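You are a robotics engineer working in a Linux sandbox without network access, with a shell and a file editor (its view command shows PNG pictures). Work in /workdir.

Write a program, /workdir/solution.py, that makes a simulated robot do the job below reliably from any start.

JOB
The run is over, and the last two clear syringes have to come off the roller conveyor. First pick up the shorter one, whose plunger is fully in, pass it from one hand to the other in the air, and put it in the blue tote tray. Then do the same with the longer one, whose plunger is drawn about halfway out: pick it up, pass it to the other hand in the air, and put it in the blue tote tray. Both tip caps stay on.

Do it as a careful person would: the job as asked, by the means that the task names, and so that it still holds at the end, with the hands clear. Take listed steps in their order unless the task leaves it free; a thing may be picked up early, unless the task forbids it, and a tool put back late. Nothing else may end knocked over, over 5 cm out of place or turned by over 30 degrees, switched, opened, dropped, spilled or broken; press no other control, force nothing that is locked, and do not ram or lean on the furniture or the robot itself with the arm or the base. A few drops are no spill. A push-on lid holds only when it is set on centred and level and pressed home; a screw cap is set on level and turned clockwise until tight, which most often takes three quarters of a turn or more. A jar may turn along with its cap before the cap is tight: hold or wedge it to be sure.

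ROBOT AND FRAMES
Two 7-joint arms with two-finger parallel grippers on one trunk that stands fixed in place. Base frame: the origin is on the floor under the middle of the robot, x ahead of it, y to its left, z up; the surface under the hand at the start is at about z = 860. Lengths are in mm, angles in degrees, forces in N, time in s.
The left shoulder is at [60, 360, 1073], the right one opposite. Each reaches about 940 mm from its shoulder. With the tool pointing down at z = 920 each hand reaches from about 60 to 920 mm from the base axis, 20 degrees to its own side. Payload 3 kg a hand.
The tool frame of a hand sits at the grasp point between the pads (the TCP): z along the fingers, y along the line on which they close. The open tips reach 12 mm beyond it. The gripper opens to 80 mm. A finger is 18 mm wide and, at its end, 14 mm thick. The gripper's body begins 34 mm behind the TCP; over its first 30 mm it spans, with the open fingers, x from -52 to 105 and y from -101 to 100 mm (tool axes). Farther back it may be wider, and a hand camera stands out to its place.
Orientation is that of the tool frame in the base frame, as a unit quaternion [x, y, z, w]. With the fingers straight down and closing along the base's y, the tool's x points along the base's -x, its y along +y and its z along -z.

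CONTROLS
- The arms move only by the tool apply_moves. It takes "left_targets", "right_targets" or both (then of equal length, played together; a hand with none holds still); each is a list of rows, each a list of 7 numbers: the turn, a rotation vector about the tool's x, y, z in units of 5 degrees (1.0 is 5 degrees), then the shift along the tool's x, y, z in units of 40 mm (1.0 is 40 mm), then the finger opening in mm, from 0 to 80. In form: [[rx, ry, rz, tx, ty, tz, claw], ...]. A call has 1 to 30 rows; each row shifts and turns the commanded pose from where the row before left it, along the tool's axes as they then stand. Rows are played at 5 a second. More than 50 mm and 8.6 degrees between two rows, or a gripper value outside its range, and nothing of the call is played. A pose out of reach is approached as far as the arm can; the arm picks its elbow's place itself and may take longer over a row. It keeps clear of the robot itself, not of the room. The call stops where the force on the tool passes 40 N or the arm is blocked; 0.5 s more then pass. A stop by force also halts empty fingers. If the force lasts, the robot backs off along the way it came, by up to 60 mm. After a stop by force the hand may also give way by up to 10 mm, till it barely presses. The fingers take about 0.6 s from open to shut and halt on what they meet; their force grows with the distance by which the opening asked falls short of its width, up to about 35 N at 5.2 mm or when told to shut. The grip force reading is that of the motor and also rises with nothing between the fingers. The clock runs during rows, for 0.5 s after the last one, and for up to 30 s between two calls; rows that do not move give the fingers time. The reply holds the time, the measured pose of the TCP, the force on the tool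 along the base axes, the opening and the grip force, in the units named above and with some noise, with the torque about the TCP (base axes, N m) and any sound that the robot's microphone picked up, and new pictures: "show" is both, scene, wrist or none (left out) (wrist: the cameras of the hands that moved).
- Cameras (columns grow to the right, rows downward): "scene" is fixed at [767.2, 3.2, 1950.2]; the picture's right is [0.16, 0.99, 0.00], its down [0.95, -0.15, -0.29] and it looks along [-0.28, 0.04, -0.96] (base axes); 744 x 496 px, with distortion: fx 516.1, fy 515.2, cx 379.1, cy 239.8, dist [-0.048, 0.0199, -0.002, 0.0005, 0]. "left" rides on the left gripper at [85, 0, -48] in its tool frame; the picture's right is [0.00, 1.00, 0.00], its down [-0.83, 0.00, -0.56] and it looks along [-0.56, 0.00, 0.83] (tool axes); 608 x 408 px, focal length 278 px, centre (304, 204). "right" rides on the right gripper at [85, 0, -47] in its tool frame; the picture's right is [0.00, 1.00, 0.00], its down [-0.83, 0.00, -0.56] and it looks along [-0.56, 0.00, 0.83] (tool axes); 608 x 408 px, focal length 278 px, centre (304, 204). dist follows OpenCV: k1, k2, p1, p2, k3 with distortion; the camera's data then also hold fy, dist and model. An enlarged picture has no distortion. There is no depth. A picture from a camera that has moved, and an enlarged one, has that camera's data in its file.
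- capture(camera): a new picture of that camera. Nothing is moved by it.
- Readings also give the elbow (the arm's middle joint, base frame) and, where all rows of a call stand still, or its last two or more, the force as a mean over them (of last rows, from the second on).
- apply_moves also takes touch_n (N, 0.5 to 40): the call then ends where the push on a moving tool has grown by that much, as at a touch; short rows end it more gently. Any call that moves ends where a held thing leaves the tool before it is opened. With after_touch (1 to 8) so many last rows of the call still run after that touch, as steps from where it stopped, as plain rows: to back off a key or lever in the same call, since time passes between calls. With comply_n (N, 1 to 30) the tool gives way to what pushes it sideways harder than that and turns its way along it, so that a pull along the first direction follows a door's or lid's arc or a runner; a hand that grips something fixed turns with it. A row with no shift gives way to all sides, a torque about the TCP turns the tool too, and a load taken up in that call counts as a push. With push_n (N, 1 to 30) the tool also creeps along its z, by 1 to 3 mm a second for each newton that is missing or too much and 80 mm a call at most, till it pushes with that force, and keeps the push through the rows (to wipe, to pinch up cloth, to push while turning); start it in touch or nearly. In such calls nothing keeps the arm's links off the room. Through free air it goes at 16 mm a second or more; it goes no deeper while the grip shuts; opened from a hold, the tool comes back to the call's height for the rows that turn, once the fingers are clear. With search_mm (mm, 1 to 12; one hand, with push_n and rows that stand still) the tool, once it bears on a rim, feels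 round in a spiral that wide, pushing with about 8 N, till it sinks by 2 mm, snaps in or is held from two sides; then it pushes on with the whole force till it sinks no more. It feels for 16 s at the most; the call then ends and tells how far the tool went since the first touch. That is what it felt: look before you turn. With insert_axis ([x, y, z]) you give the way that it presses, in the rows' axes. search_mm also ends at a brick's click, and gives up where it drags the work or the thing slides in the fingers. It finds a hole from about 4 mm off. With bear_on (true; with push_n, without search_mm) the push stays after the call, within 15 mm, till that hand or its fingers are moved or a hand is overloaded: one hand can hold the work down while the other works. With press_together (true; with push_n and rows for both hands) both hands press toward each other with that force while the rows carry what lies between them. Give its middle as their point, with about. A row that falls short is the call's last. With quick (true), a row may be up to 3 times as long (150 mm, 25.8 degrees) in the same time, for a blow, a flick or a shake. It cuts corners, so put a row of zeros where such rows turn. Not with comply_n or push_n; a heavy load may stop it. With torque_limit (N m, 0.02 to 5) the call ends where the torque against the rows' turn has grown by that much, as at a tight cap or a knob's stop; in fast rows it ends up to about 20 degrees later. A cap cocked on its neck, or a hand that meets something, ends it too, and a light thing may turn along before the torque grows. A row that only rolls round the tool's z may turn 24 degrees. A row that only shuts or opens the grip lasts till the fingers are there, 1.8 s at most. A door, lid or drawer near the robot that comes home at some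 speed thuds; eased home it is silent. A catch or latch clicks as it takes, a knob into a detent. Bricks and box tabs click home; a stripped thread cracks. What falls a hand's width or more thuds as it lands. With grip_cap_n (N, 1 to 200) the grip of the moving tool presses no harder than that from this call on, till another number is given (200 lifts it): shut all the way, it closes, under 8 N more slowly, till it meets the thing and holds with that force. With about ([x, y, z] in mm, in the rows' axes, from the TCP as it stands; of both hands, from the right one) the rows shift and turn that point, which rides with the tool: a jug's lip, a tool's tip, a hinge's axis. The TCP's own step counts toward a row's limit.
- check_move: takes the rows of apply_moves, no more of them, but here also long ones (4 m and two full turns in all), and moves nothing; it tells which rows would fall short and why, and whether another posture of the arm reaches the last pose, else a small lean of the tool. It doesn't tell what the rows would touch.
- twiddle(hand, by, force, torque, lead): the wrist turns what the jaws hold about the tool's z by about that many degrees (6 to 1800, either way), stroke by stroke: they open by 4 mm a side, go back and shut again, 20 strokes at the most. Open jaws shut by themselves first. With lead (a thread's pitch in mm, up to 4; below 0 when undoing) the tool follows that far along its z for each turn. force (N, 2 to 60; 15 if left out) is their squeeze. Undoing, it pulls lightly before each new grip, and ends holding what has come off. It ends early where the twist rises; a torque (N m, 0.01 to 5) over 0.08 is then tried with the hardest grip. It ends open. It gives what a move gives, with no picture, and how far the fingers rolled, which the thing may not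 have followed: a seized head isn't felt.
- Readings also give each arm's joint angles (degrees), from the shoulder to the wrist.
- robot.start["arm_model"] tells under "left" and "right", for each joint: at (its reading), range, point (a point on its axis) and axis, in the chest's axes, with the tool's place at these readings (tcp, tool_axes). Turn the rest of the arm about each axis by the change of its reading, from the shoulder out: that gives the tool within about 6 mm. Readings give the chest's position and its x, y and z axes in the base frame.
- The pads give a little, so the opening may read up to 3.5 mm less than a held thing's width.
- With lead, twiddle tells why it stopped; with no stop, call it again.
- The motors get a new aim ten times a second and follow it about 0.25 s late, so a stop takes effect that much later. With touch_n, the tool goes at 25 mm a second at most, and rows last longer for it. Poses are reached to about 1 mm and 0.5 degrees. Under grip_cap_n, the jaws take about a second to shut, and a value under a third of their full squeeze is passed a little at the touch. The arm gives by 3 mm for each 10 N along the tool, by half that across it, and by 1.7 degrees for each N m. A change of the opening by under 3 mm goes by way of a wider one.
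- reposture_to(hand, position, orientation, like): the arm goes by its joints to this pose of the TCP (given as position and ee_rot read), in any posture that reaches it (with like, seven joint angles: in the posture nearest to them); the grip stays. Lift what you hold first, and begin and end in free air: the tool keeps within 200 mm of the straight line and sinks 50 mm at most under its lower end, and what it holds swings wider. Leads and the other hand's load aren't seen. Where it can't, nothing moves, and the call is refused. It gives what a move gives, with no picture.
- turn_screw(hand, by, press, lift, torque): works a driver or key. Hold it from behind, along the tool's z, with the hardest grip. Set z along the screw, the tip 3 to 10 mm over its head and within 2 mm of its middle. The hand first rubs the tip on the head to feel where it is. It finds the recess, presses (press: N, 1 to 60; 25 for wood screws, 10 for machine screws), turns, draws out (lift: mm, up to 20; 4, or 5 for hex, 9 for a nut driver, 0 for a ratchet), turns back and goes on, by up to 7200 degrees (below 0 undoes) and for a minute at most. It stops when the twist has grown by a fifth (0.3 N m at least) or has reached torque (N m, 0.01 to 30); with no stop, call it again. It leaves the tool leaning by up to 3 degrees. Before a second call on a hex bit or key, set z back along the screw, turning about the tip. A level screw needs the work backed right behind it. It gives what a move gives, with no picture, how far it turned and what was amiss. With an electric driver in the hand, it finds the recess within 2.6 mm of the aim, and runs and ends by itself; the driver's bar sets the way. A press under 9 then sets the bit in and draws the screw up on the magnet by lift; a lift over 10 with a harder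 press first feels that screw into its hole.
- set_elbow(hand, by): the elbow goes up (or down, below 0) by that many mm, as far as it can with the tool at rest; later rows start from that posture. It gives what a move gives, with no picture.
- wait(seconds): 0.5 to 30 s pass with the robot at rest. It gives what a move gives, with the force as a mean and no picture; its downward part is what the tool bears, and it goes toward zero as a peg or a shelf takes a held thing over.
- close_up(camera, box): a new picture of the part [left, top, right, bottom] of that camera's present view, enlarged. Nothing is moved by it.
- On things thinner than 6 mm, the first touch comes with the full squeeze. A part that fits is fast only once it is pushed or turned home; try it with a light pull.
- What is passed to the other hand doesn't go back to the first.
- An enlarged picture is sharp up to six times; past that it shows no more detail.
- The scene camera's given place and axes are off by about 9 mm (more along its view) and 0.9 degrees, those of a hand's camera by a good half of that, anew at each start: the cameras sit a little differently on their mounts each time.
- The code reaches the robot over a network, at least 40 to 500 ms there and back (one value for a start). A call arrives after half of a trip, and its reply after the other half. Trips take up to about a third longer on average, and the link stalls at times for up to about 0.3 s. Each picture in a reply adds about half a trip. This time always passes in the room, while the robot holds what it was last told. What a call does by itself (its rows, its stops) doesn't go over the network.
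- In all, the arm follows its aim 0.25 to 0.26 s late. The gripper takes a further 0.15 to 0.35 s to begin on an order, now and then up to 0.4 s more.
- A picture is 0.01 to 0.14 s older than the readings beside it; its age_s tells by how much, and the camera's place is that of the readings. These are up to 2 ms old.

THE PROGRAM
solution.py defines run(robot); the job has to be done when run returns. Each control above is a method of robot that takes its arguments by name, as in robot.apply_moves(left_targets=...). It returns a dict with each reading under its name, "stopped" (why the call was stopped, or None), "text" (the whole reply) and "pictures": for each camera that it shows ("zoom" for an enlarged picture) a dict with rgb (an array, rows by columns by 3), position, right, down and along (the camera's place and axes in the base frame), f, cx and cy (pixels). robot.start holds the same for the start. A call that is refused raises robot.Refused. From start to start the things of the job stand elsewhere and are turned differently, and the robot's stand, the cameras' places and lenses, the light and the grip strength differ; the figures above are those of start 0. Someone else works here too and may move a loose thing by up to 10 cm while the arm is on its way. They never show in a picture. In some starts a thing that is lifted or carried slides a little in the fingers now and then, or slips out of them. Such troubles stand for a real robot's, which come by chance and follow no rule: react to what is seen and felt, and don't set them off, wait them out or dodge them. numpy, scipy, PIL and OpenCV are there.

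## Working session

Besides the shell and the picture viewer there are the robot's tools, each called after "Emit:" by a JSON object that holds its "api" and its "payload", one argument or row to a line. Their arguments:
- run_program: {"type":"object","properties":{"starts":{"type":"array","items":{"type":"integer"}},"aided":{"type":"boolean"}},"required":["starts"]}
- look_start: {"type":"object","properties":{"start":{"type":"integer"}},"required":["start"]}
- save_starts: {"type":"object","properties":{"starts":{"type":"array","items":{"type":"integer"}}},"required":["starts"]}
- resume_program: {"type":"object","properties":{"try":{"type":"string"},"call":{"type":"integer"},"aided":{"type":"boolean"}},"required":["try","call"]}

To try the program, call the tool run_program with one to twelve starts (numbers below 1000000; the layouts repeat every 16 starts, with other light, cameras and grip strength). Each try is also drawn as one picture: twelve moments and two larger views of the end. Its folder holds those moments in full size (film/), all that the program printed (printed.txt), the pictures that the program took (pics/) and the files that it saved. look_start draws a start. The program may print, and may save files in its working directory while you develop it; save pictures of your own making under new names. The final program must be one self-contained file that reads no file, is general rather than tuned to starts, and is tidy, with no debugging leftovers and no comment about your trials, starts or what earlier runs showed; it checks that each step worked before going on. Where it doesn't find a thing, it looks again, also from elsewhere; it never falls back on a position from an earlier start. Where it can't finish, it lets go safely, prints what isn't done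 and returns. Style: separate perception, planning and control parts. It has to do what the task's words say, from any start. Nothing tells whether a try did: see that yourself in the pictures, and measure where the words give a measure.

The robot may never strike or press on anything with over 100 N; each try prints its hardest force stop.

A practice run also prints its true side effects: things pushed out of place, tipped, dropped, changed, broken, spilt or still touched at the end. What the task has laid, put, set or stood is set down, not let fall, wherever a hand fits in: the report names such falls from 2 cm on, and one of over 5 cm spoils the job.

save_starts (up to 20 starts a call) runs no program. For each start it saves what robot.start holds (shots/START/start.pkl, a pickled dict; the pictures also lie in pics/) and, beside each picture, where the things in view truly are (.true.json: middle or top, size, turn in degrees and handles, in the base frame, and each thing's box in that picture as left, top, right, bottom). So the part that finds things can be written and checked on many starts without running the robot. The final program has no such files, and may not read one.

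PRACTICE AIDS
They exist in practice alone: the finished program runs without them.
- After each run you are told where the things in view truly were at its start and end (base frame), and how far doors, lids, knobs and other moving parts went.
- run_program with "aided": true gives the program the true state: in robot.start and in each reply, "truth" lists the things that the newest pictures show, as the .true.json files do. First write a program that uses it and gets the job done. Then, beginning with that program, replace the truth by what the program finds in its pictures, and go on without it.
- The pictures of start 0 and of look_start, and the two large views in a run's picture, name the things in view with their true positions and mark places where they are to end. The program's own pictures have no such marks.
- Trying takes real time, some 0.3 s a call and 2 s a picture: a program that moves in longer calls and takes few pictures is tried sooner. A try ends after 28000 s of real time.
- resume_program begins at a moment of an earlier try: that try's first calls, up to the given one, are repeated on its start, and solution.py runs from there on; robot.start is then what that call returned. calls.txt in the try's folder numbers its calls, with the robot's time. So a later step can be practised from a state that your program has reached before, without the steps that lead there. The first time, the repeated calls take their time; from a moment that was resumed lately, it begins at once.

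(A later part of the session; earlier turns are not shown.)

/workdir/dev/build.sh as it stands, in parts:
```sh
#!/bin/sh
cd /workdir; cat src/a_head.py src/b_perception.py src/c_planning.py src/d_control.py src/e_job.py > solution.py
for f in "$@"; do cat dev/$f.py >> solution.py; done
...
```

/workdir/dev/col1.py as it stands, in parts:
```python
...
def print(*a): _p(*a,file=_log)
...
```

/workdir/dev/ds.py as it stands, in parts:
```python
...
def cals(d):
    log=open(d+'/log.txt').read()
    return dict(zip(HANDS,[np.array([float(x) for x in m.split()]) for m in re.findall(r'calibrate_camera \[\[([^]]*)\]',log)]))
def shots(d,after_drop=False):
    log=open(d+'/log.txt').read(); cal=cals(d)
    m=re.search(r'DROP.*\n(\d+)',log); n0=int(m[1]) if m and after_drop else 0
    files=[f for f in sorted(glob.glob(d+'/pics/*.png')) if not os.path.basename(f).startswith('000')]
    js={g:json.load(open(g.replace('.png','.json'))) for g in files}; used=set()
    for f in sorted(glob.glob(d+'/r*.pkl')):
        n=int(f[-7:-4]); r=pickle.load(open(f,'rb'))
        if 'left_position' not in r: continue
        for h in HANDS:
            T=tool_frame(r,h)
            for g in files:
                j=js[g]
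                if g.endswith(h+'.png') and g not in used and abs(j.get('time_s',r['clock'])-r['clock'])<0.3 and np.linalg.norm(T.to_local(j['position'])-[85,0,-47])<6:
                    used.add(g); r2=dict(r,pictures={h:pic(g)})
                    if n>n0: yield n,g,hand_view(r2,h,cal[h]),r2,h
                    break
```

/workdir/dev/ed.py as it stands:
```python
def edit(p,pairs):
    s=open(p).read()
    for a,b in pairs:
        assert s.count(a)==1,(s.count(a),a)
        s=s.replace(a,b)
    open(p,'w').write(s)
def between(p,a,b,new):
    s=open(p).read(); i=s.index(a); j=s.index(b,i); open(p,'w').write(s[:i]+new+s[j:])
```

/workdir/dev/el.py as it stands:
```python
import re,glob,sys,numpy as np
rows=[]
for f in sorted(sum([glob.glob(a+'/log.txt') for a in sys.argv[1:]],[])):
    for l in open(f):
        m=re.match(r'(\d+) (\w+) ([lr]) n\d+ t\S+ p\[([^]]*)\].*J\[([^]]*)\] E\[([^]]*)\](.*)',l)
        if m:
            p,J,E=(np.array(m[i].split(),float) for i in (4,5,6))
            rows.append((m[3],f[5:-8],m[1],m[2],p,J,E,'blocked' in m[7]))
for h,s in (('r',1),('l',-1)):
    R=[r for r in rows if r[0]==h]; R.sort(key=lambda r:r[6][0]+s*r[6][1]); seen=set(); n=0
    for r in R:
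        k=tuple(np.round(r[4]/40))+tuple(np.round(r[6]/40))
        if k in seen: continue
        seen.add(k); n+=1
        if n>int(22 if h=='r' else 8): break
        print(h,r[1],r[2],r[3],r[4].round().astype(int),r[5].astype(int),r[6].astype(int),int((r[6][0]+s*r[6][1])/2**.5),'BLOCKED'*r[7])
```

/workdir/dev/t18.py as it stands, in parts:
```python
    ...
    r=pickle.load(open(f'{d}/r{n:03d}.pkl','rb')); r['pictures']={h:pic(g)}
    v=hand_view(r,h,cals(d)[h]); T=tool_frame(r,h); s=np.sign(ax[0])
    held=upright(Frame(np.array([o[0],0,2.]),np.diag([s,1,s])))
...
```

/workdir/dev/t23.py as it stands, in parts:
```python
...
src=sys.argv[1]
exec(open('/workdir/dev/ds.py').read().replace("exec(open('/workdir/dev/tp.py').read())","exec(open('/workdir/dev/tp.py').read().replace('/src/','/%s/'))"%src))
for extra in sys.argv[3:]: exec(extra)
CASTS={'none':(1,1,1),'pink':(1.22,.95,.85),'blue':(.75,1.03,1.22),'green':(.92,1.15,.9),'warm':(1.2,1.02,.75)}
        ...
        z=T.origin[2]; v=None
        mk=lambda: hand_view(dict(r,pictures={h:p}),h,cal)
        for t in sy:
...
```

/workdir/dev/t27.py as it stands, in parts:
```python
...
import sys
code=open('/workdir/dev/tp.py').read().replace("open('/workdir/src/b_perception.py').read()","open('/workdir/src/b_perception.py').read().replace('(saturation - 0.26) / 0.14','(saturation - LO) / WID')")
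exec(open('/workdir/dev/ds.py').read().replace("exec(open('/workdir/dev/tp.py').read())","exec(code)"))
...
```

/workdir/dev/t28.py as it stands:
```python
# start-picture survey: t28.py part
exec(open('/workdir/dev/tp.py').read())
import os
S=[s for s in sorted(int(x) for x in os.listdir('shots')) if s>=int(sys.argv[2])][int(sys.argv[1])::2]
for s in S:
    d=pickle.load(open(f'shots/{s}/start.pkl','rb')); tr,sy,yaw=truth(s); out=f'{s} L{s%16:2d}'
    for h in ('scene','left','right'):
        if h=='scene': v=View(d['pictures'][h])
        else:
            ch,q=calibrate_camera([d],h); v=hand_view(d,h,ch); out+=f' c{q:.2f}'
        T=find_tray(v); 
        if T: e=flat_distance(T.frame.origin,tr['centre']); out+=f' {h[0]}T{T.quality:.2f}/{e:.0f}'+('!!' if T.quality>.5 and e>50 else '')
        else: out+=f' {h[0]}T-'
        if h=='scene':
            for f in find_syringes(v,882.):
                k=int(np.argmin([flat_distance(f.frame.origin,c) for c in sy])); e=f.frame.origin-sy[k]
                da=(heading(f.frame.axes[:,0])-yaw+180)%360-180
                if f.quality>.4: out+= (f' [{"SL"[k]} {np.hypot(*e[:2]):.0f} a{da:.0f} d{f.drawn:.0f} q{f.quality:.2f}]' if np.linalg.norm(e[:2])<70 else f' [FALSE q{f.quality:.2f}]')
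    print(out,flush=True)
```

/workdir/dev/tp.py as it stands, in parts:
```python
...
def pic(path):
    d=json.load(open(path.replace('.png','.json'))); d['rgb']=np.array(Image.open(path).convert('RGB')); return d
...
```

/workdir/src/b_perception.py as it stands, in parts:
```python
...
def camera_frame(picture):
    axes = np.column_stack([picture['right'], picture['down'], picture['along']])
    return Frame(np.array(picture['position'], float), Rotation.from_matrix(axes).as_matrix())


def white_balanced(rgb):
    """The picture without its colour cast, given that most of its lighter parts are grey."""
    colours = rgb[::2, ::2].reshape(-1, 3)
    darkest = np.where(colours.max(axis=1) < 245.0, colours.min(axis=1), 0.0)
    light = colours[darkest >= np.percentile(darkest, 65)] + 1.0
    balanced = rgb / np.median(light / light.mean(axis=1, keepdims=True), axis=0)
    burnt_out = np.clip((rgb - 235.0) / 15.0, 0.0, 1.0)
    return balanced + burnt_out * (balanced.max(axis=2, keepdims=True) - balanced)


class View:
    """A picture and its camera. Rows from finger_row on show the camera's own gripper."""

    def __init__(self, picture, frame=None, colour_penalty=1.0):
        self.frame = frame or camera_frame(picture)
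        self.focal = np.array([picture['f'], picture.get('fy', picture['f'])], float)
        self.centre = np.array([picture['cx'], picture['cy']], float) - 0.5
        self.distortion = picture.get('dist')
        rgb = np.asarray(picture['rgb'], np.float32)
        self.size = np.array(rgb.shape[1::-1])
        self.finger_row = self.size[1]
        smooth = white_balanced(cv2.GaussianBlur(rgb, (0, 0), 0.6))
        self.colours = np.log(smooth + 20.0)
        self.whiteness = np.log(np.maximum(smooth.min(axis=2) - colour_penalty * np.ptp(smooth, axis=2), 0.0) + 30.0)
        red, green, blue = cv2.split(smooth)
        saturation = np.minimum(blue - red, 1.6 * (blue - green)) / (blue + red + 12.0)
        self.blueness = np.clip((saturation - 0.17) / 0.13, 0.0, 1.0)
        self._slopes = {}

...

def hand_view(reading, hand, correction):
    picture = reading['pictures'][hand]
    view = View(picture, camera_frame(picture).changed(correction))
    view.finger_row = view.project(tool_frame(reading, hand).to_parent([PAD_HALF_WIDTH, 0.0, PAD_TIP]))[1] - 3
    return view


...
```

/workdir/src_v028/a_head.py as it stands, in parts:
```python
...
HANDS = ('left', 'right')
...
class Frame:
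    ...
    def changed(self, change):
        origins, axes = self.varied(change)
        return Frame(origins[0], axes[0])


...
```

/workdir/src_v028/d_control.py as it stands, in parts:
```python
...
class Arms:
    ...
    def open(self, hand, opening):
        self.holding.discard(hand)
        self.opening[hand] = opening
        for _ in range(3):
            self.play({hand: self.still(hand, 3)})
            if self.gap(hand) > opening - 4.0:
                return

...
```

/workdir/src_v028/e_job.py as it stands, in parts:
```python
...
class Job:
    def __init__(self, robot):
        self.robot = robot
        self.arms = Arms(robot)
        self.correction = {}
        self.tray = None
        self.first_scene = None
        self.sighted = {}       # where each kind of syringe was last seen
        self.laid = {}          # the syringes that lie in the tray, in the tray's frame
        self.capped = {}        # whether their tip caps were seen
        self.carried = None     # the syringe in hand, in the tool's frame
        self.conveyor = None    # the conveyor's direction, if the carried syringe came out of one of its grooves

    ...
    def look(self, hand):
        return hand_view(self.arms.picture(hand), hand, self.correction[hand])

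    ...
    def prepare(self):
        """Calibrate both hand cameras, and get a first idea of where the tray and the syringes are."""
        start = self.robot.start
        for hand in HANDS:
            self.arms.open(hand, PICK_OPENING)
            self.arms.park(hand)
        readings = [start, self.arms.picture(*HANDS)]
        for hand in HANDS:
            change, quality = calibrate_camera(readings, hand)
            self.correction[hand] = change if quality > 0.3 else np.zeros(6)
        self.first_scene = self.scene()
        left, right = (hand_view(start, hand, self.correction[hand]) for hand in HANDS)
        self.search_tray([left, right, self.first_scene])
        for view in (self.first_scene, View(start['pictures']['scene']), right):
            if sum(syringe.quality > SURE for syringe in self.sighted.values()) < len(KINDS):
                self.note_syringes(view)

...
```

View /tmp/m.png

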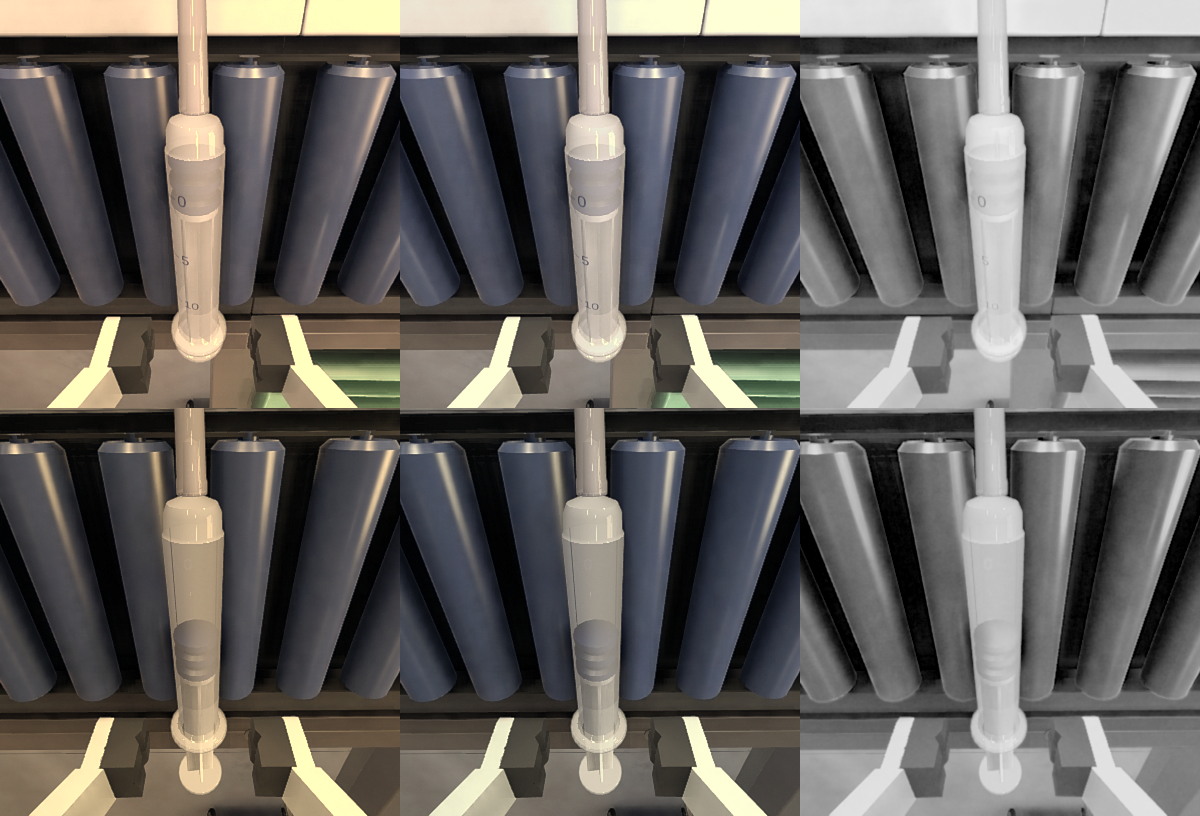

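```bash
cd /workdir; python - <<'E'
import sys; sys.path.insert(0,'dev')
from ed import *
between('src/b_perception.py','def white_balanced(rgb):','class View:','''def colour_cast(*pictures):
    """A camera's gains for red, green and blue, from wide pictures, whose lighter parts are mostly grey."""
    colours = np.vstack([picture['rgb'][::2, ::2].reshape(-1, 3) for picture in pictures]) + 1.0
    darkest = np.where(colours.max(axis=1) < 245.0, colours.min(axis=1), 0.0)
    light = colours[darkest >= np.percentile(darkest, 65)]
    return np.median(light / light.mean(axis=1, keepdims=True), axis=0).astype(np.float32)


def white_balanced(rgb, cast):
    balanced = rgb / cast
    burnt_out = np.clip((rgb - 235.0) / 15.0, 0.0, 1.0)
    return balanced + burnt_out * (balanced.max(axis=2, keepdims=True) - balanced)


''')
edit('src/b_perception.py',[
("    def __init__(self, picture, frame=None, colour_penalty=1.0):\n","    def __init__(self, picture, frame=None, cast=None, colour_penalty=1.0):\n"),
("white_balanced(cv2.GaussianBlur(rgb, (0, 0), 0.6))","white_balanced(cv2.GaussianBlur(rgb, (0, 0), 0.6), colour_cast(picture) if cast is None else cast)"),
('''def hand_view(reading, hand, correction):
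    picture = reading['pictures'][hand]
    view = View(picture, camera_frame(picture).changed(correction))
''','''def hand_view(reading, hand, correction, cast):
    picture = reading['pictures'][hand]
    view = View(picture, camera_frame(picture).changed(correction), cast)
''')])
edit('src/e_job.py',[
("        self.correction = {}\n","        self.calibration = {}   # each hand camera's change of place and its colour cast\n"),
("hand_view(self.arms.picture(hand), hand, self.correction[hand])","hand_view(self.arms.picture(hand), hand, *self.calibration[hand])"),
("            self.correction[hand] = change if quality > 0.3 else np.zeros(6)\n","""            cast = colour_cast(*(reading['pictures'][hand] for reading in readings))
            self.calibration[hand] = (change if quality > 0.3 else np.zeros(6), cast)
"""),
("hand_view(start, hand, self.correction[hand])","hand_view(start, hand, *self.calibration[hand])")])
edit('dev/ds.py',[("if n>n0: yield n,g,hand_view(r2,h,cal[h]),r2,h","if n>n0: yield n,g,hand_view(r2,h,cal[h],casts(d,h)),r2,h"),
("def shots(d,","""import functools
@functools.lru_cache(None)
def casts(d,h,c=(1,1,1)):
    P=[pic(f) for f in sorted(glob.glob(f'{d}/pics/*_{h}.png'))[:2]]
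    return colour_cast(*[dict(rgb=np.clip(p['rgb']*np.array(c),0,255)) for p in P])
def shots(d,""")])
edit('dev/t23.py',[("hand_view(dict(r,pictures={h:p}),h,cal)","hand_view(dict(r,pictures={h:p}),h,cal,casts(d,h,CASTS[name]))")])
edit('dev/t18.py',[("hand_view(r,h,cals(d)[h])","hand_view(r,h,cals(d)[h],casts(d,h))")])
edit('dev/t28.py',[("hand_view(d,h,ch)","hand_view(d,h,ch,None)")])
E
export OMP_NUM_THREADS=1 ONLY=1; (python dev/t23.py src none,pink > /tmp/a.txt 2>&1 &  python dev/t23.py src blue,warm,green >/tmp/b.txt 2>&1; wait); cat /tmp/a.txt /tmp/b.txt
python - <<'E'
exec(open('/workdir/dev/ds.py').read())
np.set_printoptions(precision=2)
for d in sorted(glob.glob('runs/02[5-8]*')+glob.glob('runs/033*')):
    print(d,*[(casts(d,h),colour_cast(pic(f'{d}/pics/000_{h}.png'))) for h in HANDS if os.path.exists(f'{d}/pics/000_{h}.png')])
E
```

```text
src none close 35 q [0.77, 0.84, 0.88, 0.9] err [0.6, 1.5, 2.5] drawn [0, 1, 30, 31, 32] ['025_126/066_right.png', '027_132/015_right.png']
src pink close 32 q [0.77, 0.84, 0.88, 0.9] err [0.6, 1.5, 2.5] drawn [0, 1, 30, 31, 32] ['025_126/066_right.png', '027_132/015_right.png']
src blue close 32 q [0.77, 0.84, 0.89, 0.9] err [0.6, 1.5, 2.5] drawn [0, 1, 30, 31, 32] ['025_126/066_right.png', '027_132/015_right.png']
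src warm close 32 q [0.77, 0.84, 0.88, 0.9] err [0.6, 1.5, 2.5] drawn [0, 1, 30, 31, 32] ['025_126/066_right.png', '027_132/015_right.png']
src green close 32 q [0.77, 0.84, 0.88, 0.9] err [0.6, 1.5, 2.5] drawn [0, 1, 30, 31, 32] ['025_126/066_right.png', '027_132/015_right.png']
runs/025_start125 (array([0.98, 0.97, 1.05], dtype=float32), array([0.99, 0.97, 1.04], dtype=float32)) (array([1.  , 0.96, 1.04], dtype=float32), array([1.  , 0.96, 1.04], dtype=float32))
runs/025_start126 (array([0.98, 0.97, 1.05], dtype=float32), array([0.99, 0.97, 1.05], dtype=float32)) (array([0.98, 0.98, 1.05], dtype=float32), array([0.98, 0.98, 1.04], dtype=float32))
runs/025_start127 (array([0.98, 0.96, 1.06], dtype=float32), array([0.98, 0.96, 1.06], dtype=float32)) (array([0.97, 0.97, 1.07], dtype=float32), array([0.98, 0.97, 1.05], dtype=float32))
runs/025_start128 (array([0.94, 0.96, 1.1 ], dtype=float32), array([0.94, 0.96, 1.1 ], dtype=float32)) (array([0.95, 0.97, 1.08], dtype=float32), array([0.95, 0.97, 1.08], dtype=float32))
runs/025_start129 (array([1.01, 0.98, 1.02], dtype=float32), array([1.01, 0.98, 1.01], dtype=float32)) (array([0.97, 0.98, 1.04], dtype=float32), array([0.97, 0.99, 1.04], dtype=float32))
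runs/025_start134 (array([0.96, 0.98, 1.06], dtype=float32), array([0.97, 0.98, 1.05], dtype=float32)) (array([0.98, 0.98, 1.04], dtype=float32), array([0.98, 0.98, 1.04], dtype=float32))
runs/026_start0 (array([0.95, 0.98, 1.08], dtype=float32), array([0.95, 0.98, 1.08], dtype=float32)) (array([0.96, 0.98, 1.06], dtype=float32), array([0.96, 0.98, 1.05], dtype=float32))
runs/026_start6 (array([0.96, 0.98, 1.06], dtype=float32), array([0.96, 0.98, 1.06], dtype=float32)) (array([0.95, 0.98, 1.07], dtype=float32), array([0.95, 0.98, 1.07], dtype=float32))
runs/027_start132 (array([0.93, 0.97, 1.1 ], dtype=float32), array([0.93, 0.97, 1.1 ], dtype=float32)) (array([0.92, 0.97, 1.1 ], dtype=float32), array([0.94, 0.98, 1.08], dtype=float32))
runs/027_start133 (array([0.95, 0.99, 1.05], dtype=float32), array([0.96, 0.99, 1.05], dtype=float32)) (array([0.98, 0.99, 1.02], dtype=float32), array([0.99, 0.99, 1.02], dtype=float32))
runs/027_start140 (array([0.95, 0.99, 1.07], dtype=float32), array([0.95, 0.99, 1.07], dtype=float32)) (array([0.97, 0.98, 1.05], dtype=float32), array([0.98, 0.98, 1.04], dtype=float32))
runs/027_start143 (array([0.92, 0.97, 1.11], dtype=float32), array([0.92, 0.97, 1.11], dtype=float32)) (array([0.96, 0.98, 1.06], dtype=float32), array([0.96, 0.98, 1.06], dtype=float32))
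runs/027_start144 (array([0.94, 0.98, 1.08], dtype=float32), array([0.94, 0.98, 1.08], dtype=float32)) (array([0.95, 0.96, 1.09], dtype=float32), array([0.96, 0.96, 1.08], dtype=float32))
runs/027_start150 (array([0.94, 0.97, 1.09], dtype=float32), array([0.95, 0.97, 1.08], dtype=float32)) (array([1.  , 0.98, 1.02], dtype=float32), array([1.  , 0.98, 1.02], dtype=float32))
runs/028_start139 (array([0.96, 0.98, 1.07], dtype=float32), array([0.96, 0.98, 1.07], dtype=float32)) (array([0.96, 0.98, 1.06], dtype=float32), array([0.96, 0.98, 1.06], dtype=float32))
runs/028_start150 (array([0.94, 0.97, 1.09], dtype=float32), array([0.95, 0.97, 1.08], dtype=float32)) (array([1.  , 0.98, 1.02], dtype=float32), array([1.  , 0.98, 1.02], dtype=float32))
runs/028_start155 (array([0.87, 0.99, 1.14], dtype=float32), array([0.87, 0.99, 1.14], dtype=float32)) (array([0.95, 0.98, 1.07], dtype=float32), array([0.96, 0.98, 1.05], dtype=float32))
runs/028_start166 (array([0.96, 0.98, 1.06], dtype=float32), array([0.96, 0.98, 1.05], dtype=float32)) (array([0.96, 0.97, 1.07], dtype=float32), array([0.96, 0.97, 1.07], dtype=float32))
runs/028_start182 (array([0.98, 0.97, 1.05], dtype=float32), array([0.98, 0.97, 1.05], dtype=float32)) (array([0.9 , 0.98, 1.11], dtype=float32), array([0.9 , 0.98, 1.11], dtype=float32))
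runs/028_start198 (array([0.93, 0.97, 1.09], dtype=float32), array([0.93, 0.97, 1.09], dtype=float32)) (array([1.17, 0.92, 0.89], dtype=float32), array([1.18, 0.92, 0.89], dtype=float32))
runs/033_start198 (array([0.93, 0.97, 1.09], dtype=float32), array([0.93, 0.97, 1.09], dtype=float32)) (array([1.17, 0.92, 0.89], dtype=float32), array([1.18, 0.92, 0.89], dtype=float32))
runs/033_start332 (array([0.95, 0.97, 1.08], dtype=float32), array([0.95, 0.97, 1.08], dtype=float32)) (array([0.77, 0.98, 1.24], dtype=float32), array([0.79, 0.99, 1.22], dtype=float32))
runs/033_start348 (array([0.72, 1.  , 1.28], dtype=float32), array([0.72, 1.  , 1.28], dtype=float32)) (array([0.96, 0.98, 1.05], dtype=float32), array([0.97, 0.98, 1.05], dtype=float32))
```

```bash
cd /workdir; python - <<'E'
import sys; sys.path.insert(0,'dev')
from ed import *
edit('src/b_perception.py',[('''def colour_cast(*pictures):
    """A camera's gains for red, green and blue, from wide pictures, whose lighter parts are mostly grey."""
    colours = np.vstack([picture['rgb'][::2, ::2].reshape(-1, 3) for picture in pictures]) + 1.0
''','''def colour_cast(picture):
    """A camera's gains for red, green and blue, from a wide picture, whose lighter parts are mostly grey."""
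    colours = np.asarray(picture['rgb'], np.float32)[::2, ::2].reshape(-1, 3) + 1.0
'''),("axis=0).astype(np.float32)\n\n\ndef white","axis=0)\n\n\ndef white")])
edit('src/e_job.py',[("""            cast = colour_cast(*(reading['pictures'][hand] for reading in readings))
            self.calibration[hand] = (change if quality > 0.3 else np.zeros(6), cast)
""","""            self.calibration[hand] = (change if quality > 0.3 else np.zeros(6), colour_cast(start['pictures'][hand]))
""")])
edit('dev/ds.py',[("""    return colour_cast(*[dict(rgb=np.clip(p['rgb']*np.array(c),0,255)) for p in P])""","""    return colour_cast(dict(rgb=np.clip(P[0]['rgb']*np.array(c),0,255)))""")])
E
dev/build.sh hook; awk 'length>120' src/*.py
```

```text
1296 solution.py
```

Emit:
{"api": "run_program", "payload": {
  "starts": [198,332,348,318,344,315]
}}

```text
start 198: the program ran to its end; ended at 229 s after 84 calls; force stops 0; side effects: none; picture: runs/034_start198/film.png
truly, at the start (base frame, mm): syringe middle [321.0, -668.0, 890.0], turned 0.0 degrees; blue tote tray middle [443.0, -262.0, 883.0], turned -119.0 degrees; syringe middle [163.0, -669.0, 890.0], turned -180.0 degrees; tip cap middle [321.0, -602.0, 891.0], turned 0.0 degrees; syringe plunger middle [321.0, -689.0, 890.0], slid to -0.0 (shut 0.0, open 66.0); tip cap middle [162.0, -603.0, 890.0], turned -180.0 degrees; roller chain middle [147.0, -660.0, 879.0], slid to -0.0 (shut -4.0, open 36.0); batch card middle [580.0, -263.0, 860.0], turned 94.0 degrees; conveyor emergency stop middle [720.0, -342.0, 951.0], slid to 0.0 (shut 0.0, open 8.0); speed dial middle [733.0, -410.0, 933.0], turned to 50.0 degrees (shut 0.0, open 100.0); syringe plunger middle [163.0, -725.0, 890.0], slid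 to 35.0 (shut 0.0, open 66.0)
truly, at the end (base frame, mm): syringe middle [440.0, -288.0, 875.0], turned -117.0 degrees; blue tote tray middle [443.0, -262.0, 883.0], turned -119.0 degrees; syringe middle [457.0, -224.0, 875.0], turned 61.0 degrees; speed dial middle [733.0, -410.0, 933.0], turned to 50.0 degrees (shut 0.0, open 100.0); syringe plunger middle [459.0, -298.0, 876.0], slid to 0.0 (shut 0.0, open 66.0); conveyor emergency stop middle [720.0, -342.0, 951.0], slid to 0.0 (shut 0.0, open 8.0); syringe plunger middle [506.0, -250.0, 878.0], slid to 35.0 (shut 0.0, open 66.0); tip cap middle [382.0, -257.0, 872.0], turned -117.0 degrees; batch card middle [580.0, -263.0, 860.0], turned 94.0 degrees; conveyor start button middle [818.0, -520.0, 929.0], slid to -0.0 (shut 0.0, open 4.0); conveyor stop button middle [818.0, -478.0, 929.0], slid to -0.0 (shut 0.0, open 4.0); jog button middle [818.0, -436.0, 929.0], slid to -0.0 (shut 0.0, open 4.0)
truly, parts that move: syringe plunger slides from 0 (shut) to 66 (open) mm: -0 at the start, -0 to 35 on the way, 35 at the end; roller chain slides from -4 (shut) to 36 (open) mm: -0 at the start, -0 to -0 on the way, -0 at the end; conveyor emergency stop slides from 0 (shut) to 8 (open) mm: 0 at the start, 0 to 0 on the way, 0 at the end; speed dial turns from 0 (shut) to 100 (open) degrees: 50 at the start, 50 to 50 on the way, 50 at the end; conveyor start button slides from 0 (shut) to 4 (open) mm: -0 at the start, -0 to -0 on the way, -0 at the end; conveyor stop button slides from 0 (shut) to 4 (open) mm: -0 at the start, -0 to -0 on the way, -0 at the end; jog button slides from 0 (shut) to 4 (open) mm: -0 at the start, -0 to -0 on the way, -0 at the end; kitchen scale tare button slides from 0 (shut)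 to 2 (open) mm: -0 at the start, -0 to -0 on the way, -0 at the end
The shorter syringe is in the tray, with its cap on.
The longer syringe is in the tray, with its cap on.

start 332: the program ran to its end; ended at 240 s after 84 calls; force stops 0; side effects: none; picture: runs/034_start332/film.png
truly, at the start (base frame, mm): syringe middle [735.0, -281.0, 890.0], turned 45.0 degrees; blue tote tray middle [429.0, 172.0, 882.0], turned -142.0 degrees; syringe middle [623.0, -394.0, 890.0], turned -135.0 degrees; tip cap middle [688.0, -234.0, 891.0], turned 45.0 degrees; batch card middle [619.0, 202.0, 860.0], turned 139.0 degrees; tip cap middle [577.0, -347.0, 890.0], turned -135.0 degrees; conveyor emergency stop middle [786.0, 232.0, 951.0], slid to 0.0 (shut 0.0, open 8.0); kitchen scale middle [711.0, 385.0, 869.0], turned 135.0 degrees; syringe plunger middle [750.0, -296.0, 890.0], slid to -0.0 (shut 0.0, open 66.0)
truly, at the end (base frame, mm): syringe middle [411.0, 148.0, 875.0], turned -140.0 degrees; blue tote tray middle [429.0, 172.0, 882.0], turned -142.0 degrees; syringe middle [446.0, 195.0, 875.0], turned 38.0 degrees; roller chain middle [606.0, -399.0, 879.0], slid to -0.0 (shut -4.0, open 36.0); kitchen scale tare button middle [733.0, 485.0, 879.0], slid to -0.0 (shut 0.0, open 2.0); kitchen scale middle [711.0, 385.0, 869.0], turned 135.0 degrees; tip cap middle [405.0, 247.0, 872.0], turned 38.0 degrees
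truly, parts that move: conveyor emergency stop slides from 0 (shut) to 8 (open) mm: 0 at the start, 0 to 0 on the way, 0 at the end; syringe plunger slides from 0 (shut) to 66 (open) mm: -0 at the start, -0 to 35 on the way, 0 at the end; kitchen scale tare button slides from 0 (shut) to 2 (open) mm: -0 at the start, -0 to -0 on the way, -0 at the end; roller chain slides from -4 (shut) to 36 (open) mm: -0 at the start, -0 to -0 on the way, -0 at the end; syringe box lid turns from 0 (shut) to 125 (open) degrees: 110.2 at the start, 110.2 to 110.2 on the way, 110.2 at the end; speed dial turns from 0 (shut) to 100 (open) degrees: 50 at the start, 50 to 50 on the way, 50 at the end; line main switch turns from 0 (shut) to 90 (open) degrees: 90 at the start, 90 to 90 on the way, 90 at the end
The shorter syringe is in the tray, with its cap on.
The longer syringe is in the tray, with its cap on.

start 348: the program ran to its end; ended at 209 s after 85 calls; force stops 0; side effects: none; picture: runs/034_start348/film.png
truly, at the start (base frame, mm): syringe middle [735.0, -281.0, 890.0], turned 45.0 degrees; blue tote tray middle [429.0, 172.0, 882.0], turned -142.0 degrees; syringe middle [623.0, -394.0, 890.0], turned -135.0 degrees; batch card middle [619.0, 202.0, 860.0], turned 139.0 degrees; conveyor emergency stop middle [786.0, 232.0, 951.0], slid to 0.0 (shut 0.0, open 8.0); tip cap middle [688.0, -234.0, 891.0], turned 45.0 degrees; speed dial middle [844.0, 193.0, 933.0], turned to 50.0 degrees (shut 0.0, open 100.0); kitchen scale middle [711.0, 385.0, 869.0], turned 135.0 degrees; kitchen scale tare button middle [733.0, 485.0, 879.0], slid to -0.0 (shut 0.0, open 2.0)
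truly, at the end (base frame, mm): syringe middle [414.0, 143.0, 875.0], turned -141.0 degrees; blue tote tray middle [429.0, 172.0, 882.0], turned -142.0 degrees; syringe middle [448.0, 198.0, 875.0], turned 37.0 degrees; roller chain middle [606.0, -399.0, 879.0], slid to 0.0 (shut -4.0, open 36.0); kitchen scale middle [711.0, 385.0, 869.0], turned 135.0 degrees; tip cap middle [407.0, 250.0, 872.0], turned 37.0 degrees
truly, parts that move: conveyor emergency stop slides from 0 (shut) to 8 (open) mm: 0 at the start, 0 to 0 on the way, 0 at the end; speed dial turns from 0 (shut) to 100 (open) degrees: 50 at the start, 50 to 50 on the way, 50 at the end; kitchen scale tare button slides from 0 (shut) to 2 (open) mm: -0 at the start, -0 to -0 on the way, -0 at the end; roller chain slides from -4 (shut) to 36 (open) mm: -0 at the start, -0 to -0 on the way, 0 at the end; syringe plunger slides from 0 (shut) to 66 (open) mm: 35 at the start, -0 to 35 on the way, 0 at the end; line main switch turns from 0 (shut) to 90 (open) degrees: 90 at the start, 90 to 90 on the way, 90 at the end
The shorter syringe is in the tray, with its cap on.
The longer syringe is in the tray, with its cap on.

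start 318: the program ran to its end; ended at 211 s after 84 calls; force stops 0; side effects: none; picture: runs/034_start318/film.png
truly, at the start (base frame, mm): syringe middle [664.0, -351.0, 890.0], turned 45.0 degrees; blue tote tray middle [348.0, 177.0, 882.0], turned 88.0 degrees; syringe middle [553.0, -465.0, 890.0], turned -135.0 degrees; kitchen scale tare button middle [662.0, 414.0, 879.0], slid to -0.0 (shut 0.0, open 2.0); conveyor emergency stop middle [716.0, 161.0, 951.0], slid to 0.0 (shut 0.0, open 8.0); batch card middle [696.0, -17.0, 860.0], turned 139.0 degrees; kitchen scale middle [640.0, 315.0, 869.0], turned 135.0 degrees; speed dial middle [773.0, 122.0, 933.0], turned to 50.0 degrees (shut 0.0, open 100.0)
truly, at the end (base frame, mm): syringe middle [353.0, 149.0, 875.0], turned -90.0 degrees; blue tote tray middle [348.0, 177.0, 882.0], turned 88.0 degrees; syringe middle [341.0, 207.0, 875.0], turned 88.0 degrees; roller chain middle [535.0, -470.0, 879.0], slid to -0.0 (shut -4.0, open 36.0); kitchen scale tare button middle [662.0, 414.0, 879.0], slid to -0.0 (shut 0.0, open 2.0); kitchen scale middle [640.0, 315.0, 869.0], turned 135.0 degrees; syringe plunger middle [397.0, 205.0, 878.0], slid to 35.0 (shut 0.0, open 66.0)
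truly, parts that move: kitchen scale tare button slides from 0 (shut) to 2 (open) mm: -0 at the start, -0 to -0 on the way, -0 at the end; conveyor emergency stop slides from 0 (shut) to 8 (open) mm: 0 at the start, 0 to 0 on the way, 0 at the end; speed dial turns from 0 (shut) to 100 (open) degrees: 50 at the start, 50 to 50 on the way, 50 at the end; roller chain slides from -4 (shut) to 36 (open) mm: -0 at the start, -0 to -0 on the way, -0 at the end; syringe plunger slides from 0 (shut) to 66 (open) mm: 35 at the start, -0 to 35 on the way, 35 at the end; syringe box lid turns from 0 (shut) to 125 (open) degrees: 110.2 at the start, 110.2 to 110.2 on the way, 110.2 at the end; conveyor start button slides from 0 (shut) to 4 (open) mm: -0 at the start, -0 to -0 on the way, -0 at the end; conveyor stop button slides from 0 (shut) to 4 (open) mm: -0 at the start, -0 to -0 on the way, -0 at the end
The shorter syringe is in the tray, with its cap on.
The longer syringe is in the tray, with its cap on.

start 344: the program ran to its end; ended at 217 s after 84 calls; force stops 0; side effects: none; picture: runs/034_start344/film.png
truly, at the start (base frame, mm): syringe middle [664.0, -351.0, 890.0], turned 45.0 degrees; blue tote tray middle [501.0, -19.0, 883.0], turned -49.0 degrees; syringe middle [553.0, -465.0, 890.0], turned -135.0 degrees; conveyor emergency stop middle [716.0, 161.0, 951.0], slid to 0.0 (shut 0.0, open 8.0); line main switch middle [781.0, 226.0, 932.0], turned to 90.0 degrees (shut 0.0, open 90.0); kitchen scale middle [640.0, 315.0, 869.0], turned 135.0 degrees; speed dial middle [773.0, 122.0, 933.0], turned to 50.0 degrees (shut 0.0, open 100.0); counter zero button middle [822.0, 194.0, 929.0], slid to -0.0 (shut 0.0, open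 4.0); tip cap middle [617.0, -305.0, 891.0], turned 45.0 degrees; kitchen scale tare button middle [662.0, 414.0, 879.0], slid to -0.0 (shut 0.0, open 2.0); tip cap middle [506.0, -418.0, 890.0], turned -135.0 degrees; jog button middle [851.0, 164.0, 929.0], slid to -0.0 (shut 0.0, open 4.0); syringe plunger middle [679.0, -366.0, 890.0], slid to -0.0 (shut 0.0, open 66.0); batch card middle [596.0, 83.0, 860.0], turned 139.0 degrees; conveyor stop button middle [881.0, 134.0, 929.0], slid to -0.0 (shut 0.0, open 4.0); roller chain middle [535.0, -470.0, 879.0], slid to -0.0 (shut -4.0, open 36.0)
truly, at the end (base frame, mm): syringe middle [525.0, -32.0, 875.0], turned -47.0 degrees; blue tote tray middle [501.0, -19.0, 883.0], turned -49.0 degrees; syringe middle [477.0, -1.0, 875.0], turned 130.0 degrees; roller chain middle [535.0, -470.0, 879.0], slid to -0.0 (shut -4.0, open 36.0); kitchen scale middle [640.0, 315.0, 869.0], turned 135.0 degrees
truly, parts that move: conveyor emergency stop slides from 0 (shut) to 8 (open) mm: 0 at the start, 0 to 0 on the way, 0 at the end; line main switch turns from 0 (shut) to 90 (open) degrees: 90 at the start, 90 to 90 on the way, 90 at the end; speed dial turns from 0 (shut) to 100 (open) degrees: 50 at the start, 50 to 50 on the way, 50 at the end; counter zero button slides from 0 (shut) to 4 (open) mm: -0 at the start, -0 to -0 on the way, -0 at the end; kitchen scale tare button slides from 0 (shut) to 2 (open) mm: -0 at the start, -0 to -0 on the way, -0 at the end; jog button slides from 0 (shut) to 4 (open) mm: -0 at the start, -0 to -0 on the way, -0 at the end; syringe plunger slides from 0 (shut) to 66 (open) mm: -0 at the start, -0 to 35 on the way, 0 at the end; conveyor stop button slides from 0 (shut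) to 4 (open) mm: -0 at the start, -0 to -0 on the way, -0 at the end
The shorter syringe is in the tray, with its cap on.
The longer syringe is in the tray, with its cap on.

start 315: the program ran to its end; ended at 208 s after 84 calls; force stops 0; side effects: none; picture: runs/034_start315/film.png
truly, at the start (base frame, mm): syringe middle [735.0, -281.0, 890.0], turned 45.0 degrees; blue tote tray middle [388.0, 214.0, 882.0], turned 26.0 degrees; syringe middle [623.0, -394.0, 890.0], turned -135.0 degrees; batch card middle [652.0, 168.0, 860.0], turned 139.0 degrees; tip cap middle [688.0, -234.0, 891.0], turned 45.0 degrees; kitchen scale middle [711.0, 385.0, 869.0], turned 135.0 degrees; conveyor emergency stop middle [786.0, 232.0, 951.0], slid to 0.0 (shut 0.0, open 8.0); kitchen scale tare button middle [733.0, 485.0, 879.0], slid to -0.0 (shut 0.0, open 2.0)
truly, at the end (base frame, mm): syringe middle [368.0, 196.0, 875.0], turned -152.0 degrees; blue tote tray middle [388.0, 214.0, 882.0], turned 26.0 degrees; syringe middle [413.0, 236.0, 875.0], turned 26.0 degrees; roller chain middle [606.0, -399.0, 879.0], slid to -0.0 (shut -4.0, open 36.0); tip cap middle [383.0, 295.0, 872.0], turned 26.0 degrees; kitchen scale tare button middle [733.0, 485.0, 879.0], slid to -0.0 (shut 0.0, open 2.0); kitchen scale middle [711.0, 385.0, 869.0], turned 135.0 degrees; tip cap middle [338.0, 255.0, 872.0], turned -152.0 degrees
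truly, parts that move: conveyor emergency stop slides from 0 (shut) to 8 (open) mm: 0 at the start, 0 to 0 on the way, 0 at the end; kitchen scale tare button slides from 0 (shut) to 2 (open) mm: -0 at the start, -0 to -0 on the way, -0 at the end; roller chain slides from -4 (shut) to 36 (open) mm: -0 at the start, -0 to -0 on the way, -0 at the end; syringe plunger slides from 0 (shut) to 66 (open) mm: 35 at the start, -0 to 35 on the way, 0 at the end; syringe box lid turns from 0 (shut) to 125 (open) degrees: 110.2 at the start, 110.2 to 110.2 on the way, 110.2 at the end; speed dial turns from 0 (shut) to 100 (open) degrees: 50 at the start, 50 to 50 on the way, 50 at the end; line main switch turns from 0 (shut) to 90 (open) degrees: 90 at the start, 90 to 90 on the way, 90 at the end
The shorter syringe is in the tray, with its cap on.
The longer syringe is in the tray, with its cap on.
```

```bash
cd /workdir; cp -r src src_v034; python dev/el.py 'runs/034*'; grep -c '!!' runs/034*/log.txt; grep -h 'STOP' runs/034*/log.txt | sed 's/.*STOP//' | sed 's/[0-9.]\+/N/g' | sort | uniq -c; grep -h HEARD runs/034*/log.txt | wc -l
```

```text
r 034_start198 3 apply [ 374 -464 1157] [-14 -42  -3 144  -2  78 -16] [ -87 -327 1363] -292 
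r 034_start344 73 repos [ 470 -521 1190] [-21 -22  -1 124   0  78 -21] [  20 -350 1395] -233 
r 034_start198 5 apply [ 470 -520 1190] [-21 -22   0 124   0  78 -21] [  21 -350 1398] -232 
r 034_start198 11 apply [ 321 -691  924] [-50  -7  -2 151  -1  36  39] [  86 -397 1395] -219 
r 034_start198 20 apply [ 337 -691  900] [-48  -2  -2 150   0  31  40] [ 107 -416 1388] -218 
r 034_start198 10 apply [ 320 -690  958] [-50 -12  -2 150  -1  42  38] [  68 -376 1401] -217 
r 034_start198 21 apply [ 338 -691  982] [-48 -13  -2 147   0  46  40] [  64 -369 1396] -215 
r 034_start198 58 apply [ 178 -693  900] [-68 -14  -3 164  -2  30  21] [  57 -362 1396] -215 
r 034_start198 65 apply [ 442 -200  986] [ 16 -16   6 150   2  46  21] [  48 -353 1397] -215 
r 034_start198 53 apply [ 162 -692  902] [-70 -16  -4 165  -2  30  19] [  53 -357 1400] -214 
r 034_start198 66 apply [ 459 -200 1085] [ 30 -10 -37 149  81  89 -50] [  93 -396 1394] -214 
r 034_start198 8 apply [ 325 -670 1013] [-49 -20   0 149   0  51  40] [  38 -339 1398] -212 
r 034_start198 32 apply [ 460 -200 1085] [ 26  -9 -33 148  82  90 -50] [  94 -393 1394] -211 
r 034_start198 23 apply [ 391 -672  985] [-45  -9   1 143   1  46  47] [  83 -380 1398] -210 
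r 034_start198 7 repos [ 324 -670 1080] [-49 -25   0 143   0  62  40] [  22 -318 1395] -209 
r 034_start198 52 apply [ 162 -691  917] [-70 -19  -4 165  -2  33  18] [  46 -340 1398] -207 
r 034_start344 3 apply [ 535 -263 1174] [  6 -14   5 119   1  75  10] [  64 -352 1400] -203 
r 034_start198 24 apply [ 443 -200  986] [ -2 -17  25 149  10  47  15] [  40 -324 1400] -200 
r 034_start198 62 apply [ 390 -673  984] [-55  -9  12 142   2  46  45] [  93 -375 1398] -199 
r 034_start198 33 apply [ 460 -340 1085] [ 15  -1 -44 140  68 107 -52] [ 123 -401 1394] -196 
r 034_start198 72 apply [ 460 -340 1085] [ 20  -1 -48 140  67 107 -52] [ 125 -400 1389] -194 
r 034_start344 46 repos [ 544 -452 1080] [-14 -10   3 128   0  62  36] [  88 -361 1397] -193 
l 034_start318 74 apply [ 293  225 1080] [ -8 -63  31 160  28  81   1] [-187  284 1276] -333 
l 034_start318 43 apply [ 290  179 1080] [ -6 -61  37 157  32  80   7] [-180  284 1282] -328 
l 034_start315 43 apply [ 364  266 1081] [  2 -45  13 156  10  68 -55] [-107  346 1356] -320 
l 034_start318 35 apply [ 306  166 1080] [ -8 -57  39 154  32  78   8] [-161  276 1299] -309 
l 034_start348 1 apply [ 417  390 1166] [ -1 -37  -3 139  -2  78  -3] [ -66  362 1376] -302 
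l 034_start315 82 apply [ 406  286 1080] [  2 -36   9 151   6  65 -57] [ -59  353 1373] -291 
l 034_start332 1 apply [ 432  410 1215] [ -2 -33  -4 130  -2  84  -6] [ -48  361 1384] -289 
l 034_start315 1 apply [ 376  474 1146] [-15 -41  -4 145  -3  76 -17] [ -81  326 1364] -287 
runs/034_start198/log.txt:0
runs/034_start315/log.txt:0
runs/034_start318/log.txt:0
runs/034_start332/log.txt:0
runs/034_start344/log.txt:0
runs/034_start348/log.txt:0
     12  stopped in row N (left hand): the force on the tool changed by as much as was asked; the commanded pose now lies on the row's line, as far along as the tool got 
     12  stopped in row N (right hand): the force on the tool changed by as much as was asked; the commanded pose now lies on the row's line, as far along as the tool got 
0
```

View /workdir/runs/034_start198/film.png

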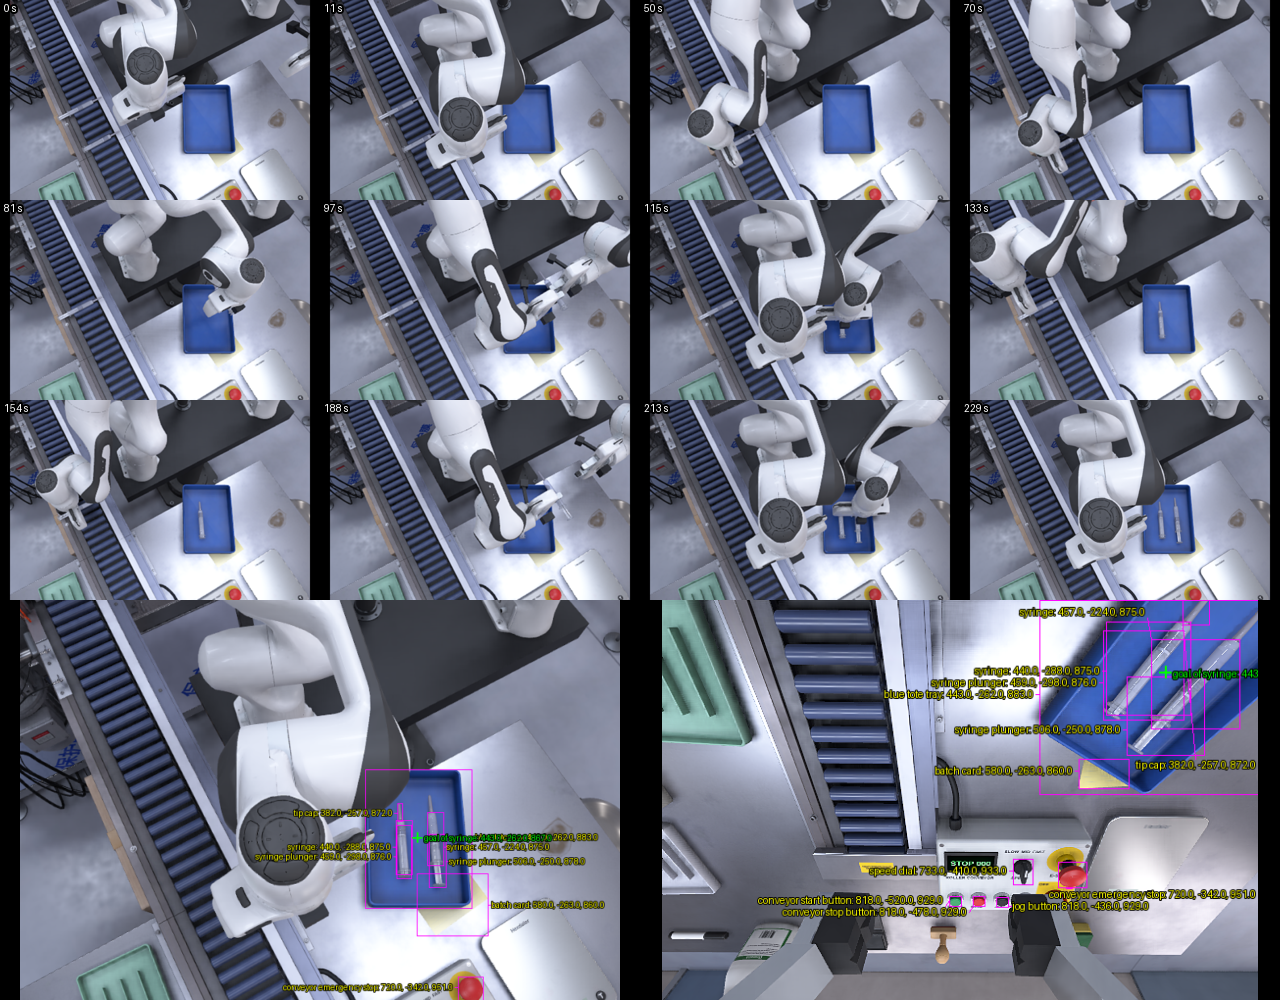

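Emit:
{"api": "save_starts", "payload": {
  "starts": [520,521,522,523,524,525,526,527,528,529,530,531,532,533,534,535,536,537,538,539]
}}

```text
shots/520: start.pkl, pics/000_scene.true.json, pics/000_right.true.json, pics/000_left.true.json
shots/521: start.pkl, pics/000_scene.true.json, pics/000_right.true.json, pics/000_left.true.json
shots/522: start.pkl, pics/000_scene.true.json, pics/000_right.true.json, pics/000_left.true.json
shots/523: start.pkl, pics/000_scene.true.json, pics/000_right.true.json, pics/000_left.true.json
shots/524: start.pkl, pics/000_scene.true.json, pics/000_right.true.json, pics/000_left.true.json
shots/525: start.pkl, pics/000_scene.true.json, pics/000_right.true.json, pics/000_left.true.json
shots/526: start.pkl, pics/000_scene.true.json, pics/000_right.true.json, pics/000_left.true.json
shots/527: start.pkl, pics/000_scene.true.json, pics/000_right.true.json, pics/000_left.true.json
shots/528: start.pkl, pics/000_scene.true.json, pics/000_right.true.json, pics/000_left.true.json
shots/529: start.pkl, pics/000_scene.true.json, pics/000_right.true.json, pics/000_left.true.json
shots/530: start.pkl, pics/000_scene.true.json, pics/000_right.true.json, pics/000_left.true.json
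shots/531: start.pkl, pics/000_scene.true.json, pics/000_right.true.json, pics/000_left.true.json
shots/532: start.pkl, pics/000_scene.true.json, pics/000_right.true.json, pics/000_left.true.json
shots/533: start.pkl, pics/000_scene.true.json, pics/000_right.true.json, pics/000_left.true.json
shots/534: start.pkl, pics/000_scene.true.json, pics/000_right.true.json, pics/000_left.true.json
shots/535: start.pkl, pics/000_scene.true.json, pics/000_right.true.json, pics/000_left.true.json
shots/536: start.pkl, pics/000_scene.true.json, pics/000_right.true.json, pics/000_left.true.json
shots/537: start.pkl, pics/000_scene.true.json, pics/000_right.true.json, pics/000_left.true.json
shots/538: start.pkl, pics/000_scene.true.json, pics/000_right.true.json, pics/000_left.true.json
shots/539: start.pkl, pics/000_scene.true.json, pics/000_right.true.json, pics/000_left.true.json
```

Emit:
{"api": "save_starts", "payload": {
  "starts": [540,541,542,543,544,545,546,547,548,549,550,551,552,553,554,555,556,557,558,559]
}}

```text
shots/540: start.pkl, pics/000_scene.true.json, pics/000_right.true.json, pics/000_left.true.json
shots/541: start.pkl, pics/000_scene.true.json, pics/000_right.true.json, pics/000_left.true.json
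shots/542: start.pkl, pics/000_scene.true.json, pics/000_right.true.json, pics/000_left.true.json
shots/543: start.pkl, pics/000_scene.true.json, pics/000_right.true.json, pics/000_left.true.json
shots/544: start.pkl, pics/000_scene.true.json, pics/000_right.true.json, pics/000_left.true.json
shots/545: start.pkl, pics/000_scene.true.json, pics/000_right.true.json, pics/000_left.true.json
shots/546: start.pkl, pics/000_scene.true.json, pics/000_right.true.json, pics/000_left.true.json
shots/547: start.pkl, pics/000_scene.true.json, pics/000_right.true.json, pics/000_left.true.json
shots/548: start.pkl, pics/000_scene.true.json, pics/000_right.true.json, pics/000_left.true.json
shots/549: start.pkl, pics/000_scene.true.json, pics/000_right.true.json, pics/000_left.true.json
shots/550: start.pkl, pics/000_scene.true.json, pics/000_right.true.json, pics/000_left.true.json
shots/551: start.pkl, pics/000_scene.true.json, pics/000_right.true.json, pics/000_left.true.json
shots/552: start.pkl, pics/000_scene.true.json, pics/000_right.true.json, pics/000_left.true.json
shots/553: start.pkl, pics/000_scene.true.json, pics/000_right.true.json, pics/000_left.true.json
shots/554: start.pkl, pics/000_scene.true.json, pics/000_right.true.json, pics/000_left.true.json
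shots/555: start.pkl, pics/000_scene.true.json, pics/000_right.true.json, pics/000_left.true.json
shots/556: start.pkl, pics/000_scene.true.json, pics/000_right.true.json, pics/000_left.true.json
shots/557: start.pkl, pics/000_scene.true.json, pics/000_right.true.json, pics/000_left.true.json
shots/558: start.pkl, pics/000_scene.true.json, pics/000_right.true.json, pics/000_left.true.json
shots/559: start.pkl, pics/000_scene.true.json, pics/000_right.true.json, pics/000_left.true.json
```

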